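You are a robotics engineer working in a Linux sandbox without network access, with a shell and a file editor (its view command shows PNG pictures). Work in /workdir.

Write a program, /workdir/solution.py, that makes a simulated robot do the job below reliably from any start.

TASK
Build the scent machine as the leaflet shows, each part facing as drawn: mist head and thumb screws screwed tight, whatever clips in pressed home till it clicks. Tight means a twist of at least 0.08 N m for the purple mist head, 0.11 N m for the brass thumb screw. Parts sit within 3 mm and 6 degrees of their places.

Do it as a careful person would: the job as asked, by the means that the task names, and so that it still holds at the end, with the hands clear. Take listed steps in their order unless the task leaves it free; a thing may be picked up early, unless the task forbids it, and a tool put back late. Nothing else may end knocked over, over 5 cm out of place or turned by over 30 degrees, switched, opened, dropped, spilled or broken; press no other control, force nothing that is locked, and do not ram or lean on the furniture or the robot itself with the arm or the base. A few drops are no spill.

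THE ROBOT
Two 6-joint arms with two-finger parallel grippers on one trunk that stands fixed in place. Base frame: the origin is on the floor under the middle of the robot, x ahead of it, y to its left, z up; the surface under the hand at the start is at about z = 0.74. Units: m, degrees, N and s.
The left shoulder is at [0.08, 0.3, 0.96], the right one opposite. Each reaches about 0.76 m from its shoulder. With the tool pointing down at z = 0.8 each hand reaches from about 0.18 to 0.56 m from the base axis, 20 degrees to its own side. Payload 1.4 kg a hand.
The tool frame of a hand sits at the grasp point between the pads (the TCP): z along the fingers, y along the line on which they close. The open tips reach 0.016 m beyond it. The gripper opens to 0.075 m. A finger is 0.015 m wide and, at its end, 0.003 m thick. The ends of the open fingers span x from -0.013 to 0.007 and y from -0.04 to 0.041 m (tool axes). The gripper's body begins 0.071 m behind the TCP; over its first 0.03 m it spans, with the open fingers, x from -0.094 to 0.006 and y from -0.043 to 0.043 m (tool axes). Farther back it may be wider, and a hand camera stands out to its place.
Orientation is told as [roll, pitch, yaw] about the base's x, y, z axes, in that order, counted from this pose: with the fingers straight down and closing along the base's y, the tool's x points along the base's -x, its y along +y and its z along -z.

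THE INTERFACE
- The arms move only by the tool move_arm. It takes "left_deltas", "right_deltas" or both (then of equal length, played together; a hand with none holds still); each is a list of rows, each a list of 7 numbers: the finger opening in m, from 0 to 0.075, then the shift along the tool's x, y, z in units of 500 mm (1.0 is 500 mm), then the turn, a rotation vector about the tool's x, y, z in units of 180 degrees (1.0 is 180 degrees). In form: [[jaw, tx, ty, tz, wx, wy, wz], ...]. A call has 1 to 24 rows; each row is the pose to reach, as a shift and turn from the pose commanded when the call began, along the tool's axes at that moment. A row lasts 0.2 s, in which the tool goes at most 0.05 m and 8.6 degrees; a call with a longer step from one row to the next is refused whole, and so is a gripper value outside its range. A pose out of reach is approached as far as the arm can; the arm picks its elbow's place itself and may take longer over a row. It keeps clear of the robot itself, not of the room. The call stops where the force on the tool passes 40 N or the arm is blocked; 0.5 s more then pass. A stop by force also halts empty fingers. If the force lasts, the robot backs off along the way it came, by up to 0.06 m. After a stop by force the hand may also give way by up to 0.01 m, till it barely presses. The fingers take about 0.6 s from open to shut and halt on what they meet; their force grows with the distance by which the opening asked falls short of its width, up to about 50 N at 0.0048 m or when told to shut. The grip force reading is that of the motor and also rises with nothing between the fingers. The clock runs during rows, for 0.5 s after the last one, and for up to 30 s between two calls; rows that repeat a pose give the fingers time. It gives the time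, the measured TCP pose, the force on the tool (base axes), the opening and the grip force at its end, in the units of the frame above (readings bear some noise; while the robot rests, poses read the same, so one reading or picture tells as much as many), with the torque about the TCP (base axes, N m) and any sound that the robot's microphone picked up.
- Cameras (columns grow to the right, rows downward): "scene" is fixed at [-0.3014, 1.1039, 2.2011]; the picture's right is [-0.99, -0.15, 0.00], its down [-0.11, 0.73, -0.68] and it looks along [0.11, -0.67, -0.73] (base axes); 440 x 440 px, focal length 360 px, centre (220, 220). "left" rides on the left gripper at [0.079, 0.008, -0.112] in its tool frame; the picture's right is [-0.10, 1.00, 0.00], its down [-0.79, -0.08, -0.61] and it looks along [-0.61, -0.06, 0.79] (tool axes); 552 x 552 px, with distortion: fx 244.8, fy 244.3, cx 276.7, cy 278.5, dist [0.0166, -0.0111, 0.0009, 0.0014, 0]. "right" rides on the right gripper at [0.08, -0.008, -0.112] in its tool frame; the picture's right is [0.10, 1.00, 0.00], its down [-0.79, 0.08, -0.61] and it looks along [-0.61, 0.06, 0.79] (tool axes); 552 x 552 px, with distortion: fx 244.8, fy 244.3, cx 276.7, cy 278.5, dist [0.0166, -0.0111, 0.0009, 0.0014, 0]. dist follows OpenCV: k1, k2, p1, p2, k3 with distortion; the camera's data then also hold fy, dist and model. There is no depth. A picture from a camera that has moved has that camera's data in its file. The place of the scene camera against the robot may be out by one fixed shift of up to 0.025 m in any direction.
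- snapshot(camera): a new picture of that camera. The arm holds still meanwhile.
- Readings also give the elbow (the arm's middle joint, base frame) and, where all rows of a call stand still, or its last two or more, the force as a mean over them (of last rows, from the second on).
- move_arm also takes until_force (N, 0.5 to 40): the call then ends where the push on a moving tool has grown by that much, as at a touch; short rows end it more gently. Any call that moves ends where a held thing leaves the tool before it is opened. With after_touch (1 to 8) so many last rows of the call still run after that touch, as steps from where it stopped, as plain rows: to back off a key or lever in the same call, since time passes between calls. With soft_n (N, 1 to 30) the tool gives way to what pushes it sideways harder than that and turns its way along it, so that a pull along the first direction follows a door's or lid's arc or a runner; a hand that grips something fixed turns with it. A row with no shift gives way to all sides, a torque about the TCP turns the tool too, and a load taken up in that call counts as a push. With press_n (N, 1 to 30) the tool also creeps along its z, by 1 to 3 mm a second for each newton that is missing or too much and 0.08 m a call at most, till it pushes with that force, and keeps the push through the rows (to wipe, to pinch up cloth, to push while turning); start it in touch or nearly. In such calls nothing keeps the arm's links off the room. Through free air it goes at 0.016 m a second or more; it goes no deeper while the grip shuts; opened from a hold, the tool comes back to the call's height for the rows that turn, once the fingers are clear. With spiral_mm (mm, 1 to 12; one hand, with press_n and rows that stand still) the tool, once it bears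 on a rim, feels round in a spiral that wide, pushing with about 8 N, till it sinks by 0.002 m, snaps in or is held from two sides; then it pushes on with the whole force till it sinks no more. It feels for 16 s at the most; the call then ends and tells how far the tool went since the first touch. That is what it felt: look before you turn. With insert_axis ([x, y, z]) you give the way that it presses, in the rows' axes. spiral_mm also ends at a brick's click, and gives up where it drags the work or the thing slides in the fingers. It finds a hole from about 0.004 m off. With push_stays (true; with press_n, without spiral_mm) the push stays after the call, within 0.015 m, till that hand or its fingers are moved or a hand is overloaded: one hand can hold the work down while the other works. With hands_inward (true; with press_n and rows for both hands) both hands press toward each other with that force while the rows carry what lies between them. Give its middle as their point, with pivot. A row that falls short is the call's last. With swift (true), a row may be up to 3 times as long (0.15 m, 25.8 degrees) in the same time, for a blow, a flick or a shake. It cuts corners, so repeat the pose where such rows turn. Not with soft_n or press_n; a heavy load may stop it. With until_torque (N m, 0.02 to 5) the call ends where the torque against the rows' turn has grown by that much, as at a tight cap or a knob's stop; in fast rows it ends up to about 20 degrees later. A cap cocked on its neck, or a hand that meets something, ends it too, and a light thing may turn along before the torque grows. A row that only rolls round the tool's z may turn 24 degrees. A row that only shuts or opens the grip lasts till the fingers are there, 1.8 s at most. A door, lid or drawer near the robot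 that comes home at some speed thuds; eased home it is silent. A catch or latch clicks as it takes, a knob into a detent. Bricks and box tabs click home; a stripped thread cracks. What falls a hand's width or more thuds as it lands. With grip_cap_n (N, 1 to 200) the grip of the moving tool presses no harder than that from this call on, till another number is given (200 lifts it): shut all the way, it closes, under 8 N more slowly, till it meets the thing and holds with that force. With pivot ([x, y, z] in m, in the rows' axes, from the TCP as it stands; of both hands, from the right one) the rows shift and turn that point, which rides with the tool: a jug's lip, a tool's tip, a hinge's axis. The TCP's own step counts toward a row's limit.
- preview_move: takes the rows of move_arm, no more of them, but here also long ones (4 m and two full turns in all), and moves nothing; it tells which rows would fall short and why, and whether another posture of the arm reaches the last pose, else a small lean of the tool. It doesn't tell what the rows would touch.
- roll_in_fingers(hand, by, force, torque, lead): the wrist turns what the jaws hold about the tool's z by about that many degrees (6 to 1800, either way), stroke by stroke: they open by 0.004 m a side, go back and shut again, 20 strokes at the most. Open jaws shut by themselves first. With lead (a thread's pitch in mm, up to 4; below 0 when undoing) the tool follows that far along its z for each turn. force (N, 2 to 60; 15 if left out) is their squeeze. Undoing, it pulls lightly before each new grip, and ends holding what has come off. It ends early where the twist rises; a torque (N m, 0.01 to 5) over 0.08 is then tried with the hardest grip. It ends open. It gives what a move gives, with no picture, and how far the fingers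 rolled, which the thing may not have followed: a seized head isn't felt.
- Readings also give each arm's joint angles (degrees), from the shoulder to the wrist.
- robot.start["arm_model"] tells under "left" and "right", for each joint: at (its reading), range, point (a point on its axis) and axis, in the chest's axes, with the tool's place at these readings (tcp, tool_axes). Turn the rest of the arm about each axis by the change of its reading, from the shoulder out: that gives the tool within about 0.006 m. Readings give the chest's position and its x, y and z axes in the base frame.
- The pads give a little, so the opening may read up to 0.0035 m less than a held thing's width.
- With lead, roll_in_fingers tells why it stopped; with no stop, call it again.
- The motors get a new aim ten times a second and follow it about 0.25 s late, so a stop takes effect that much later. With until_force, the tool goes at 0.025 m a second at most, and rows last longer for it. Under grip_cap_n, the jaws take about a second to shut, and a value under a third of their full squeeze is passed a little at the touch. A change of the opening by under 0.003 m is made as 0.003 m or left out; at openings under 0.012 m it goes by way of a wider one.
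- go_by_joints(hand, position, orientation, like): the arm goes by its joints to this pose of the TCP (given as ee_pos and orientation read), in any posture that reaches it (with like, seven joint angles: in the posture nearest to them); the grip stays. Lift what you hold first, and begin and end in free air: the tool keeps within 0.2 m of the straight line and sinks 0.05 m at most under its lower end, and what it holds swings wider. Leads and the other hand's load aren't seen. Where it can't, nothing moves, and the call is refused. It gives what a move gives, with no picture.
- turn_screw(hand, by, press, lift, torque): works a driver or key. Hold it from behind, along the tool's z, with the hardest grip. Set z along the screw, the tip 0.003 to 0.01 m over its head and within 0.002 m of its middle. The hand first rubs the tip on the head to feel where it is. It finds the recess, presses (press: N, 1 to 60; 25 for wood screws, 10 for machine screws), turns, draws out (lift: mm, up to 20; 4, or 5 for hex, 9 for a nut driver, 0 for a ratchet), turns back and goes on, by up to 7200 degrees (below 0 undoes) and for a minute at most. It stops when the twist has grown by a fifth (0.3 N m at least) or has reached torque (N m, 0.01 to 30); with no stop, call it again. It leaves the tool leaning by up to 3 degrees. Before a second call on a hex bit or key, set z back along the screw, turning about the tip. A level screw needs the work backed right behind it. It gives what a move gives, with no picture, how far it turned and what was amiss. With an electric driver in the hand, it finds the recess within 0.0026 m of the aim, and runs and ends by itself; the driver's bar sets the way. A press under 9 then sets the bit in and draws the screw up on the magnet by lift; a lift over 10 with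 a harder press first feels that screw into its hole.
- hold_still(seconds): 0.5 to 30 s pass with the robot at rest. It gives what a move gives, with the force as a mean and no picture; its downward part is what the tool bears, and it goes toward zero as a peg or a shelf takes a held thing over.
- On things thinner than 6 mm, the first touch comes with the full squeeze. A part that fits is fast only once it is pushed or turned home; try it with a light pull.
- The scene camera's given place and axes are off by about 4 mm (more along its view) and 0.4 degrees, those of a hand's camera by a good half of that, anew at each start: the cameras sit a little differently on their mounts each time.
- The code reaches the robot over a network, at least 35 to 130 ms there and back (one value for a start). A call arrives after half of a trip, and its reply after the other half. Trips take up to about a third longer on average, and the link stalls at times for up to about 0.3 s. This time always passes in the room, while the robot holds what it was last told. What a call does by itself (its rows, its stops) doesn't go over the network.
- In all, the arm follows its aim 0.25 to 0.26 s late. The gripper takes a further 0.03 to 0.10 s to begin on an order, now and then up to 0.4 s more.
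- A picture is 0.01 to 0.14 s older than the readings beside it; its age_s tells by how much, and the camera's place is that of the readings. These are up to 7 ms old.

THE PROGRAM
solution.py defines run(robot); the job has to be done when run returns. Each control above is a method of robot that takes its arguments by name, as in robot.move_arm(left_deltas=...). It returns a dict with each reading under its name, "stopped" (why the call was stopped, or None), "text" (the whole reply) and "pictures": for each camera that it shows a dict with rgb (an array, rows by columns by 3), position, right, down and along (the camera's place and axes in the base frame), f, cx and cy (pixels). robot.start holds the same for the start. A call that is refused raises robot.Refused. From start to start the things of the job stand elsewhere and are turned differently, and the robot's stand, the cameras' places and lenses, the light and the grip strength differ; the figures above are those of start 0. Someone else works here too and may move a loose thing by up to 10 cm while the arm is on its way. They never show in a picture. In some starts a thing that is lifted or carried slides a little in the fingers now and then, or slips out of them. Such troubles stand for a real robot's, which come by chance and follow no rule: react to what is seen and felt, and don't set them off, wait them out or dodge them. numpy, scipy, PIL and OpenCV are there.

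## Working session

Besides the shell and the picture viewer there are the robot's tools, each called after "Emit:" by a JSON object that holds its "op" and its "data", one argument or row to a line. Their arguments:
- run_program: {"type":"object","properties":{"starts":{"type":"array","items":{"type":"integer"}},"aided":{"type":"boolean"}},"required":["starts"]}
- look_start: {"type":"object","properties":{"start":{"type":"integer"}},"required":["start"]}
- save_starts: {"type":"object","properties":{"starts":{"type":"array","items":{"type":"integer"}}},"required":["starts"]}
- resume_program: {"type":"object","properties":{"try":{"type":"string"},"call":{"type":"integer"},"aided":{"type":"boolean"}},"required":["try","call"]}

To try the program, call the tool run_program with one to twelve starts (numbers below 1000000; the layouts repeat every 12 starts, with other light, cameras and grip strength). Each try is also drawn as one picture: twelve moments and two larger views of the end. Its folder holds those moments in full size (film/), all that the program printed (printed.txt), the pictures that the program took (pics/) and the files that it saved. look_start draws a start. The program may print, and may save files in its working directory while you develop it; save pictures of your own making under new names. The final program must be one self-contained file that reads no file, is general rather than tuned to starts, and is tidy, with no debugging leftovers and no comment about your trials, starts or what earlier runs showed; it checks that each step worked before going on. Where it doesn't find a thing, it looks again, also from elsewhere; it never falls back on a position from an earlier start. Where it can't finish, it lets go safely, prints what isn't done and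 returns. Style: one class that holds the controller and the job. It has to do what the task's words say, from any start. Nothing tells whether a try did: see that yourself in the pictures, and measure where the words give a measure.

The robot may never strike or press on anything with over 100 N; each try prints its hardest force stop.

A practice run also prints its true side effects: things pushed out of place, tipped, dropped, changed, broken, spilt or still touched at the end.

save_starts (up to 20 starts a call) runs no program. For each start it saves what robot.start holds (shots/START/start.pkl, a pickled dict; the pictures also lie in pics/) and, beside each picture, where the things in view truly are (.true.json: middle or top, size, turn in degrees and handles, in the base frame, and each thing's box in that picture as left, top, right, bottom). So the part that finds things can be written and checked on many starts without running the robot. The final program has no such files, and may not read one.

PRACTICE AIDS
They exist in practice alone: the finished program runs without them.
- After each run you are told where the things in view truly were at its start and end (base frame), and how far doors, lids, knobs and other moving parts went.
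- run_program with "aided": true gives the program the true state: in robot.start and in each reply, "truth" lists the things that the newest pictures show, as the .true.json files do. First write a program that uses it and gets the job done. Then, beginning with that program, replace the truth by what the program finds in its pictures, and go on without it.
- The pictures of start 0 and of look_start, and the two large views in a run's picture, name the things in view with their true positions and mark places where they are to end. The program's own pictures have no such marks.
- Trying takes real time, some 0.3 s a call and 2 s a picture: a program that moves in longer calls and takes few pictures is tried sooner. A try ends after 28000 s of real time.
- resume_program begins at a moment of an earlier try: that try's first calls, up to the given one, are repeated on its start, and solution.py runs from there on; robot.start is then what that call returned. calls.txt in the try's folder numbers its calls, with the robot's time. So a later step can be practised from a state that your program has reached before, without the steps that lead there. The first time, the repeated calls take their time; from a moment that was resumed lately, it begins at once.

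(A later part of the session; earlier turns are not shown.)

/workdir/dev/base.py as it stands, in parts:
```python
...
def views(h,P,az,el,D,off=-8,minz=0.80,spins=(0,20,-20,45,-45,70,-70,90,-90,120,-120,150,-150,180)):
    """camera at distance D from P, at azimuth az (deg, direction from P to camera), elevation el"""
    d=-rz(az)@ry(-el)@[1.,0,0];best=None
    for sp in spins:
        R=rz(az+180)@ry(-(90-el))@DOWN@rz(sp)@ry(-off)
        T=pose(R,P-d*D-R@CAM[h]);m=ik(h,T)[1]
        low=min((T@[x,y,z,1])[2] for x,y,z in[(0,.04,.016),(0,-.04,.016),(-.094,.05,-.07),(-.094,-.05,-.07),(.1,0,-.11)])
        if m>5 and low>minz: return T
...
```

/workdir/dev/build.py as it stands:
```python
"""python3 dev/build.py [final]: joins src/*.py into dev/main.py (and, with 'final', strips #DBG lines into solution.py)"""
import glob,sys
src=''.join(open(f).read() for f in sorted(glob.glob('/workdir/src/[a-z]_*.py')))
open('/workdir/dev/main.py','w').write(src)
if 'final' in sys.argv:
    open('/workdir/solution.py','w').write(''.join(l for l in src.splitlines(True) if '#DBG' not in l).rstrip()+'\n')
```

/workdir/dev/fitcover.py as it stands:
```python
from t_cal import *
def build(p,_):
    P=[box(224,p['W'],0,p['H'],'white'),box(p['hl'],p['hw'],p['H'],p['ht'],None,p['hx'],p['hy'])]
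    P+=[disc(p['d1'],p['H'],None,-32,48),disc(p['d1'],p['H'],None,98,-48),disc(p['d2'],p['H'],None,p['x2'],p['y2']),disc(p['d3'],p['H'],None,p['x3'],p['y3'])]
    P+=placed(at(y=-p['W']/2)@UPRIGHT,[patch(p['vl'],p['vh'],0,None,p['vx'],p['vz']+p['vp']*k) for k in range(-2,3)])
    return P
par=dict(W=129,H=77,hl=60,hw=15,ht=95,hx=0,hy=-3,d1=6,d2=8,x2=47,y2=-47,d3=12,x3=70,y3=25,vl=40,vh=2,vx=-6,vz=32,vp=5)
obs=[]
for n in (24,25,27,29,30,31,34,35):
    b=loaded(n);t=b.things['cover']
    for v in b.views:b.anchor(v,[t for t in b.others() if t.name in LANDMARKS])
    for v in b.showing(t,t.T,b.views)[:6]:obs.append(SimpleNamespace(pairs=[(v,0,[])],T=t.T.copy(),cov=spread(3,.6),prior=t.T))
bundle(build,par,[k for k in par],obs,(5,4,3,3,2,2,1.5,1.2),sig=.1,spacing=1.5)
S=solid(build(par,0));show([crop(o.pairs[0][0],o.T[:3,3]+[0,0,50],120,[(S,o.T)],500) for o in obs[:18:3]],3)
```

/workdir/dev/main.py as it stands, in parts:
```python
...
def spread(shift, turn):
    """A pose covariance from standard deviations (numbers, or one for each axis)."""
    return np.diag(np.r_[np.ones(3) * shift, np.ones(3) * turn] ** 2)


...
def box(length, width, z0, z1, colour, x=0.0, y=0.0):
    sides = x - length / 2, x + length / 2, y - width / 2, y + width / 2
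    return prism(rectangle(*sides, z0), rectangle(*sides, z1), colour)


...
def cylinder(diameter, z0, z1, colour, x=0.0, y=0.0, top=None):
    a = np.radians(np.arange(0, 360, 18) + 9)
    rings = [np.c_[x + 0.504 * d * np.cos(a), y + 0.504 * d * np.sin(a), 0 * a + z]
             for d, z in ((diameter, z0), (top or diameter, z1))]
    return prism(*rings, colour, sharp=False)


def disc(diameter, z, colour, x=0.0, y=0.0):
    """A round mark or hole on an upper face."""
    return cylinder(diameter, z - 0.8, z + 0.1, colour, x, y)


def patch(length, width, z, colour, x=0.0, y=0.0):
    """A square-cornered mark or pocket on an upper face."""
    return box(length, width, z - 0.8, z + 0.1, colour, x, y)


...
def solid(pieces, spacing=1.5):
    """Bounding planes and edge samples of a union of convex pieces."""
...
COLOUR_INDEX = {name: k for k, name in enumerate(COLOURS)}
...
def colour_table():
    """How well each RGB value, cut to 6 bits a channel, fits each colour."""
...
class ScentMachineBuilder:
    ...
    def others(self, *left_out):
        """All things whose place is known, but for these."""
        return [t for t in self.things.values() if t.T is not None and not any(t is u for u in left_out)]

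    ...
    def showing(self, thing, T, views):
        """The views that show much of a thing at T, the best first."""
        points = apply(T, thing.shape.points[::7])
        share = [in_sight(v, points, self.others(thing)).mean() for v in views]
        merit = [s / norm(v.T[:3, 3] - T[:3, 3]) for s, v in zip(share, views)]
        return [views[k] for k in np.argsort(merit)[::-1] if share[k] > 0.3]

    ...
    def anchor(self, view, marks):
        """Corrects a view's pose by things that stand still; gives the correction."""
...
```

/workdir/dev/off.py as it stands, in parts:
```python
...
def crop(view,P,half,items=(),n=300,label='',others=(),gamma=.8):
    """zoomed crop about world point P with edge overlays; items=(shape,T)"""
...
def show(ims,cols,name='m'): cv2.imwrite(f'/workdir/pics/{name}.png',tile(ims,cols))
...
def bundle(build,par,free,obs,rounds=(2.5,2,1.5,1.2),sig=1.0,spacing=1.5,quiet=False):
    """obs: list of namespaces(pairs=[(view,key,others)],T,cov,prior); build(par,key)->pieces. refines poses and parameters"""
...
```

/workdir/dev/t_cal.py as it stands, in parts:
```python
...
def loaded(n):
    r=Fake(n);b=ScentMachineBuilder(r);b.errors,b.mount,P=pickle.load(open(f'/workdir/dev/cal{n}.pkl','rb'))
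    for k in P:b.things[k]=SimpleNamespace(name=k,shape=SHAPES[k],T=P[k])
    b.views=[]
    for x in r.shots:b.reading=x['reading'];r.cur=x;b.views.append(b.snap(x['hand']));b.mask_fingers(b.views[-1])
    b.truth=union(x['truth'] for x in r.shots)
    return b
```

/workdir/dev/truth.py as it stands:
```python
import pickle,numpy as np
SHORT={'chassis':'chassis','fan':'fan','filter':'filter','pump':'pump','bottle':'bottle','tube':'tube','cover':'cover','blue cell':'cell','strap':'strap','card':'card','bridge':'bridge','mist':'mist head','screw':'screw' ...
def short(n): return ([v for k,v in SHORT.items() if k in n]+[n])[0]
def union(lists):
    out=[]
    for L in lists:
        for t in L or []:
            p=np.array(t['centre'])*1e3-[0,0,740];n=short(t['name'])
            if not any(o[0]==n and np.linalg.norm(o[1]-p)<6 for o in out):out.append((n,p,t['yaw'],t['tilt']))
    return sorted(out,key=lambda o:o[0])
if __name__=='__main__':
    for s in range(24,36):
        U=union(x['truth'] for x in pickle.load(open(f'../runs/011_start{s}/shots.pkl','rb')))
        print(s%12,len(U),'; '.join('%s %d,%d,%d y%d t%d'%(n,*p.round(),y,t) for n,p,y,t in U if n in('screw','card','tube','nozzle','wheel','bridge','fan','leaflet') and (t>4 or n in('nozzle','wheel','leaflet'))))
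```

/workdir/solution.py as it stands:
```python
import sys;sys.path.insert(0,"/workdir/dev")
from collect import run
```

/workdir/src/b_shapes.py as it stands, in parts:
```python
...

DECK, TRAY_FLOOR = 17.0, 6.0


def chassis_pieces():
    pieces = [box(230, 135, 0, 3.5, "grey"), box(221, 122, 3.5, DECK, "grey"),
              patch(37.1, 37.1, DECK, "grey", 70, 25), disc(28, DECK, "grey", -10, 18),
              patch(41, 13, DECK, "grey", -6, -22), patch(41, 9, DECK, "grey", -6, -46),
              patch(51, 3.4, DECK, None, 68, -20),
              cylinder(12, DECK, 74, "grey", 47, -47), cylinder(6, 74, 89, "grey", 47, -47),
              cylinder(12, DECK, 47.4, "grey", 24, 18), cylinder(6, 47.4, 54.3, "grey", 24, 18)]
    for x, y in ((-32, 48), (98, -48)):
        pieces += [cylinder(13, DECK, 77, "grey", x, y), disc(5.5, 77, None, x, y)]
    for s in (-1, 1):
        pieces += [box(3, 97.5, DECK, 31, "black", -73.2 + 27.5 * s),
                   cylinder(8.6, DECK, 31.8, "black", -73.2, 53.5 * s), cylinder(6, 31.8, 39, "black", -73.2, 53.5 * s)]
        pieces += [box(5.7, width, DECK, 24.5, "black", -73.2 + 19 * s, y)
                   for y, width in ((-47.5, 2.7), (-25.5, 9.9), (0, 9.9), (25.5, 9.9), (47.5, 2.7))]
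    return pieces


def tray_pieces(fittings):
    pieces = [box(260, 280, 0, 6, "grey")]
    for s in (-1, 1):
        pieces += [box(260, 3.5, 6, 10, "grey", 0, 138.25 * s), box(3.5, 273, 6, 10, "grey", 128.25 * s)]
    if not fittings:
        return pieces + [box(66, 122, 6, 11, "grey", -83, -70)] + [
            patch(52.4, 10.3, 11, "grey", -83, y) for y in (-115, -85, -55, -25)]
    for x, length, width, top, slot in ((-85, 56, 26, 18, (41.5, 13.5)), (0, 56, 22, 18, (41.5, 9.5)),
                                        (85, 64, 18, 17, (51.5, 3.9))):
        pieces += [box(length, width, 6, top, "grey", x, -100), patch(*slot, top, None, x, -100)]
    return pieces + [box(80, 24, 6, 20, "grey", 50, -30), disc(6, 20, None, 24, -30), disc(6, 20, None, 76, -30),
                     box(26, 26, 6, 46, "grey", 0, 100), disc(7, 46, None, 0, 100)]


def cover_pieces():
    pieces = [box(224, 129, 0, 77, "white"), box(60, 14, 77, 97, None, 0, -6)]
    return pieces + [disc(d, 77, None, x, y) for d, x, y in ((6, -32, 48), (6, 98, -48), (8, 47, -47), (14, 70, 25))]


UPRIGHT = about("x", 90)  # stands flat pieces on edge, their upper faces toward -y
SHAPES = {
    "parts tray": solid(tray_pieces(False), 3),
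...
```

View /workdir/pics/m.png

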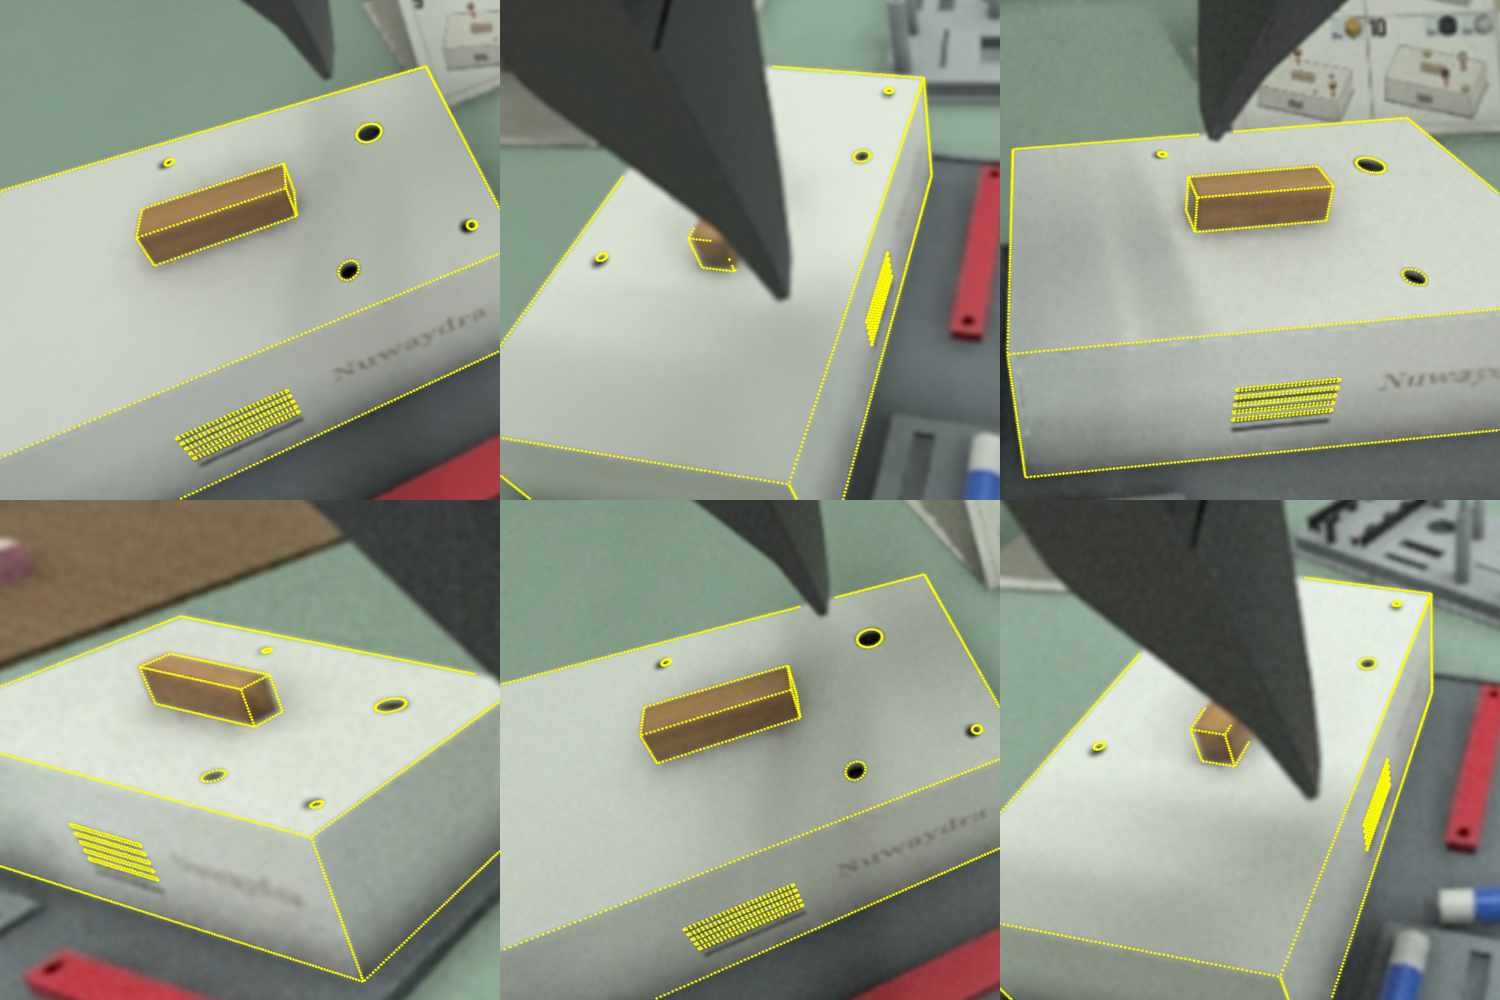

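```bash
cd /workdir/dev; export OMP_NUM_THREADS=1; sed -i "s/disc(p\['d1'\],p\['H'\],None,-32,48),disc(p\['d1'\],p\['H'\],None,98,-48)/disc(p['d1'],p['H'],None,p['xa'],p['ya']),disc(p['d1'],p['H'],None,p['xb'],p['yb'])/; s/^par=.*/par=dict(W=129,H=76,hl=59,hw=14.5,ht=95,hx=-2,hy=-5,d1=6,xa=-34,ya=48,xb=96,yb=-48,d2=8,x2=45,y2=-47,d3=13,x3=68,y3=24,vl=40,vh=1.6,vx=-8,vz=30,vp=4.6)/; s/(5,4,3,3,2,2,1.5,1.2)/(3,2,2,1.5,1.2)/" fitcover.py; python3 fitcover.py
cat > fitch4.py <<'E'
from t_cal import *
def build(p,_):
    D=p['D']
    P=[box(230,p['FW'],0,p['FH'],'grey'),box(p['DL'],p['DW'],p['FH'],D,'grey',p['Dx'],p['Dy']),
       patch(p['bl'],p['bl'],D,'grey',p['bx'],p['by']),disc(p['pd'],D,'grey',p['px'],p['py']),patch(p['fl'],p['fw'],D,'grey',p['fx'],p['fy']),patch(p['fl'],p['iw'],D,'grey',p['fx'],p['iy']),
       patch(p['cl'],p['cw'],D,None,p['cx'],p['cy']),cylinder(p['sd'],D,p['sh'],'grey',p['sx'],p['sy']),cylinder(p['s2'],p['sh'],89,'grey',p['sx'],p['sy']),
       cylinder(p['sd'],D,p['gh'],'grey',p['gx'],p['gy']),cylinder(p['g2'],p['gh'],p['gt'],'grey',p['gx'],p['gy'])]
    for x,y in((p['xa'],p['ya']),(p['xb'],p['yb'])):P+=[cylinder(p['od'],D,p['oh'],'grey',x,y),disc(p['oi'],p['oh'],None,x,y)]
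    for s in(-1,1):
        P+=[box(p['wt'],p['wl'],D,p['wh'],'black',p['X']+p['wx']*s),cylinder(p['ed'],D,p['eh'],'black',p['X'],p['ey']*s),cylinder(p['e2'],p['eh'],p['et'],'black',p['X'],p['ey']*s)]
        P+=[box(p['kl'],w,D,p['kh'],'black',p['X']+p['kx']*s,y) for y,w in((-47.5,2.7),(-p['ky'],p['kw']),(0,p['kw']),(p['ky'],p['kw']),(47.5,2.7))]
    return P
par=dict(D=17,FW=135,FH=3.5,DL=217,DW=122,Dx=0,Dy=0,bl=37,bx=68,by=24.5,pd=28,px=-12,py=18,fl=41,fw=13,fx=-8,fy=-22,iw=9,iy=-46,cl=51,cw=3.4,cx=66,cy=-20,sd=12,sh=74,sx=45,sy=-47,s2=6,gh=47.4,gx=22,gy=18,g2=6,gt=54.3,xa=-34,ya=48,xb=96,yb=-48,od=13,oh=77,oi=5.5,wt=3,wl=97.5,wh=31,X=-75,wx=27.5,ed=8.6,eh=31.8,ey=53.5,e2=6,et=39,kl=5.7,kh=24.5,kx=19,ky=25.5,kw=9.9)
obs=[]
for n in (24,25,26,27,29,30,31,32,34,35):
    b=loaded(n);t=b.things['chassis']
    for v in b.showing(t,t.T,b.views)[:7]:
        b.anchor(v,[t for t in b.others() if t.name in LANDMARKS]);T=t.T@at(2)
        obs.append(SimpleNamespace(pairs=[(v,0,b.others(t))],T=T,cov=spread(1.5,.3),prior=T))
bundle(build,par,[k for k in par],obs,(3,2,2,1.5,1.5,1.2),sig=.1,spacing=1.5)
S=solid(build(par,0));show([crop(o.pairs[0][0],o.T[:3,3]+[0,0,20],130,[(S,o.T)],760) for o in obs[:28:7]],2)
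E
python3 fitch4.py
```

```text
W=128.71(0.06) H=75.59(0.05) hl=58.54(0.07) hw=14.69(0.05) ht=94.48(0.07) hx=-1.99(0.04) hy=-4.94(0.05) d1=6.28(0.08) xa=-33.91(0.11) ya=47.33(0.12) xb=95.93(0.07) yb=-48.05(0.08) d2=8.01(0.08) x2=44.96(0.06) y2=-46.99(0.07) d3=12.75(0.12) x3=67.95(0.08) y3=24.00(0.09) vl=40.03(0.10) vh=2.87(0.04) vx=-8.06(0.06) vz=30.98(0.04) vp=4.52(0.01) | med res 0.15Traceback (most recent call last):
  File "/workdir/dev/fitch4.py", line 17, in <module>
    for v in b.showing(t,t.T,b.views)[:7]:
             ~~~~~~~~~^^^^^^^^^^^^^^^
  File "/workdir/dev/main.py", line 752, in showing
    points = apply(T, thing.shape.points[::7])
  File "/workdir/dev/main.py", line 38, in apply
    return points @ np.swapaxes(T[..., :3, :3], -1, -2) + T[..., None, :3, 3]
                                ~^^^^^^^^^^^^^
TypeError: 'NoneType' object is not subscriptable
```

View /workdir/pics/m.png

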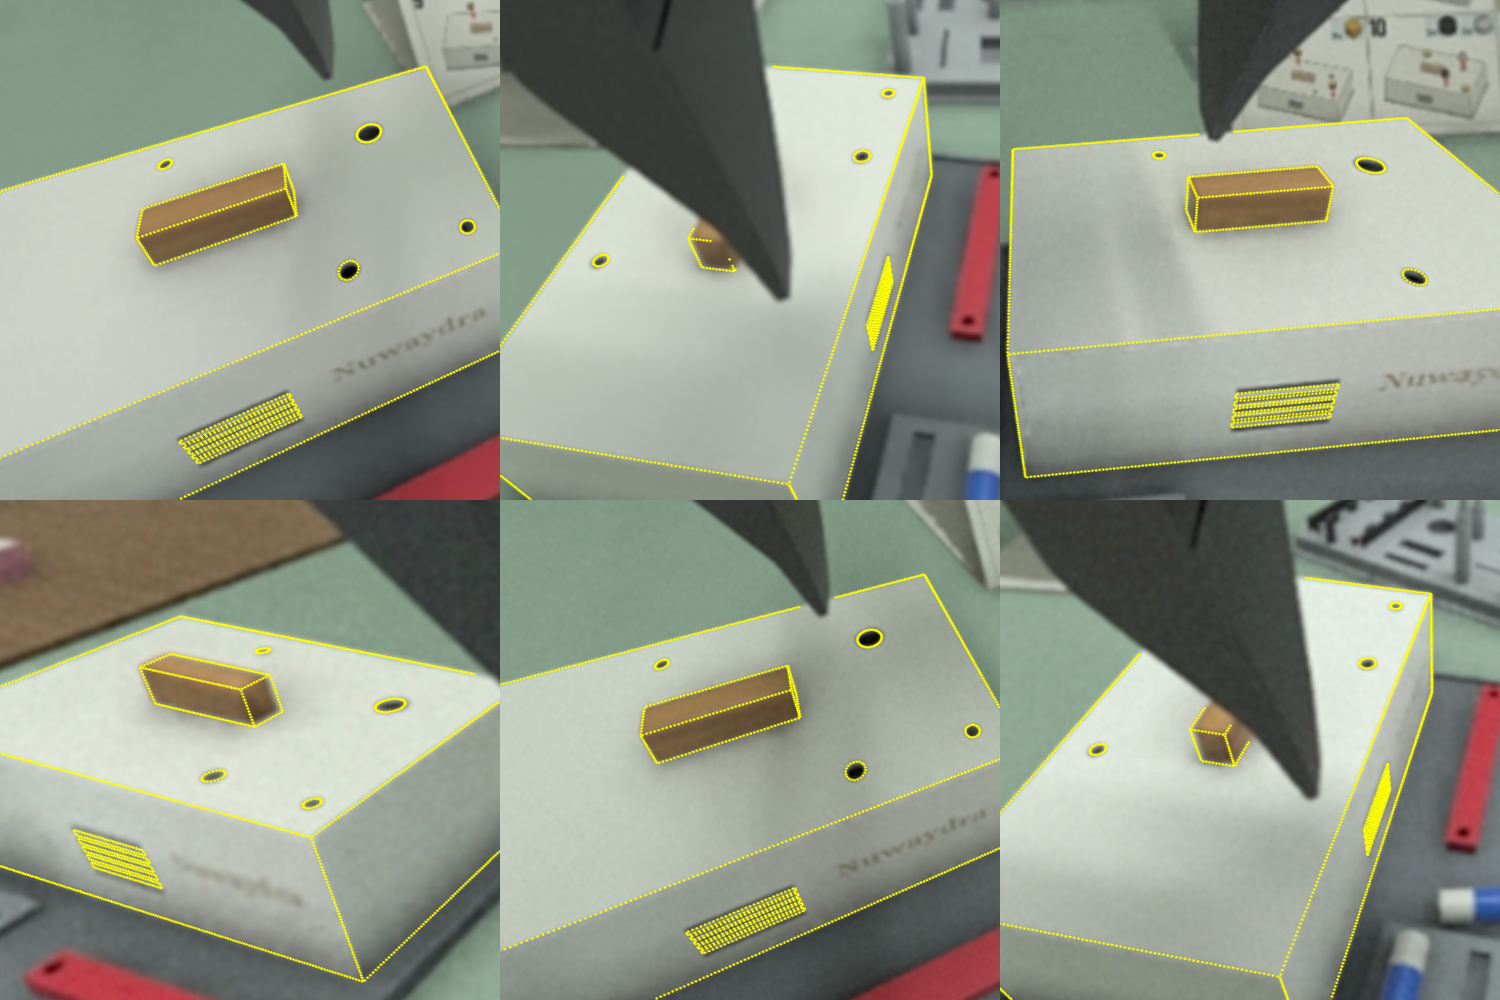

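```bash
cd /workdir/dev; export OMP_NUM_THREADS=1; sed -i 's/(24,25,26,27,/(24,25,27,/' fitch4.py; python3 fitch4.py; python3 t_cal.py 26 | grep 'large chassis'
```

```text
D=16.51(0.03) FW=134.75(0.03) FH=3.81(0.03) DL=217.30(0.03) DW=122.09(0.03) Dx=0.05(0.02) Dy=-0.01(0.01) bl=37.02(0.03) bx=68.19(0.03) by=25.00(0.03) pd=27.78(0.04) px=-11.94(0.04) py=18.00(0.03) fl=40.96(0.06) fw=12.86(0.04) fx=-7.94(0.04) fy=-22.04(0.02) iw=8.72(0.04) iy=-46.00(0.02) cl=50.99(0.17) cw=3.38(0.04) cx=66.20(0.09) cy=-20.02(0.02) sd=11.78(0.02) sh=73.88(0.07) sx=45.09(0.03) sy=-47.10(0.02) s2=5.91(0.05) gh=46.89(0.07) gx=22.08(0.03) gy=18.03(0.03) g2=5.69(0.08) gt=54.02(0.09) xa=-34.06(0.03) ya=48.04(0.03) xb=96.14(0.03) yb=-48.10(0.03) od=12.87(0.02) oh=76.54(0.05) oi=5.18(0.06) wt=2.62(0.02) wl=97.50(0.07) wh=28.12(0.04) X=-75.02(0.02) wx=27.35(0.01) ed=8.38(0.04) eh=29.03(0.16) ey=53.57(0.03) e2=5.93(0.06) et=38.18(0.08) kl=5.59(0.03) kh=23.85(0.04) kx=19.06(0.01) ky=25.54(0.02) kw=9.66(0.04) | med res 0.18
large chassis [575.27  39.41] [0.35 0.37 0.24 0.21] 0.00
large chassis [575.27  39.41] [0.3  0.2  0.18 0.19] 0.00
large chassis [446.28 323.59] [0.13 0.13 0.19 0.17] 0.00
large chassis [446.28 323.59] [0.15 0.17 0.18 0.13] 0.00
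```

```bash
cd /workdir; export OMP_NUM_THREADS=1; python3 - <<'E'
p='src/b_shapes.py';s=open(p).read()
a=s.index('def chassis_pieces');b=s.index('def tray_pieces')
s=s[:a]+'''def chassis_pieces():
    pieces = [box(230, 135, 0, 4, "grey"), box(217, 122, 4, DECK, "grey"),
              patch(37, 37, DECK, "grey", 68, 25), disc(28, DECK, "grey", -12, 18),
              patch(41, 13, DECK, "grey", -8, -22), patch(41, 9, DECK, "grey", -8, -46),
              patch(51, 3.4, DECK, None, 66, -20),
              cylinder(12, DECK, 74, "grey", 45, -47), cylinder(6, 74, 89, "grey", 45, -47),
              cylinder(12, DECK, 47, "grey", 22, 18), cylinder(6, 47, 54.3, "grey", 22, 18)]
    for x, y in SCREW_POSTS:
        pieces += [cylinder(13, DECK, 77, "grey", x, y), disc(5.3, 77, None, x, y)]
    for s in (-1, 1):
        pieces += [box(2.8, 97.5, DECK, 29.5, "black", -75 + 27.4 * s),
                   cylinder(8.5, DECK, 30.5, "black", -75, 53.5 * s), cylinder(6, 30.5, 38.6, "black", -75, 53.5 * s)]
        pieces += [box(5.7, width, DECK, 24.3, "black", -75 + 19 * s, y)
                   for y, width in ((-47.4, 2.7), (-25.5, 9.8), (0, 9.8), (25.5, 9.8), (47.4, 2.7))]
    return pieces


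'''+s[b:]
s=s.replace("DECK, TRAY_FLOOR = 17.0, 6.0\n","DECK, TRAY_FLOOR = 17.0, 6.0\nSCREW_POSTS = (-34, 48), (96, -48)\n")
a=s.index('def cover_pieces');b=s.index('UPRIGHT =')
s=s[:a]+'''def cover_pieces():
    holes = [(6.3, x, y) for x, y in SCREW_POSTS] + [(8, 45, -47), (12.8, 68, 25)]
    return [box(224, 129, 0, 76, "white"), box(59, 14.7, 76, 95, None, -2, -5)] + [
        disc(d, 76, None, x, y) for d, x, y in holes]


'''+s[b:]
open(p,'w').write(s)
E
cd dev; python3 build.py; cat >> off.py <<'E'
def classes(v,names):
    cols=[(255,255,255),(0,0,255),(0,255,0),(255,0,0),(0,255,255),(255,0,255),(255,255,0),(0,128,255)];o=np.zeros(v.image.shape)
    for n,c in zip(names,cols):o+=colour_table()[v.codes,COLOUR_INDEX[n]][...,None]*np.array(c)*.7
    return np.ascontiguousarray(np.hstack([np.clip(v.image,0,255)[:350,:,::-1],np.clip(o*(.3+.7*v.free[...,None]),0,255)[:350]]).astype('u1')[::-1,::-1])
E
python3 - <<'E'
from t_cal import *
b=loaded(26)
show([classes(b.views[k],['white','grey','table','black']) for k in (5,6,13,14)],2)
E
```

```text
(no output)
```

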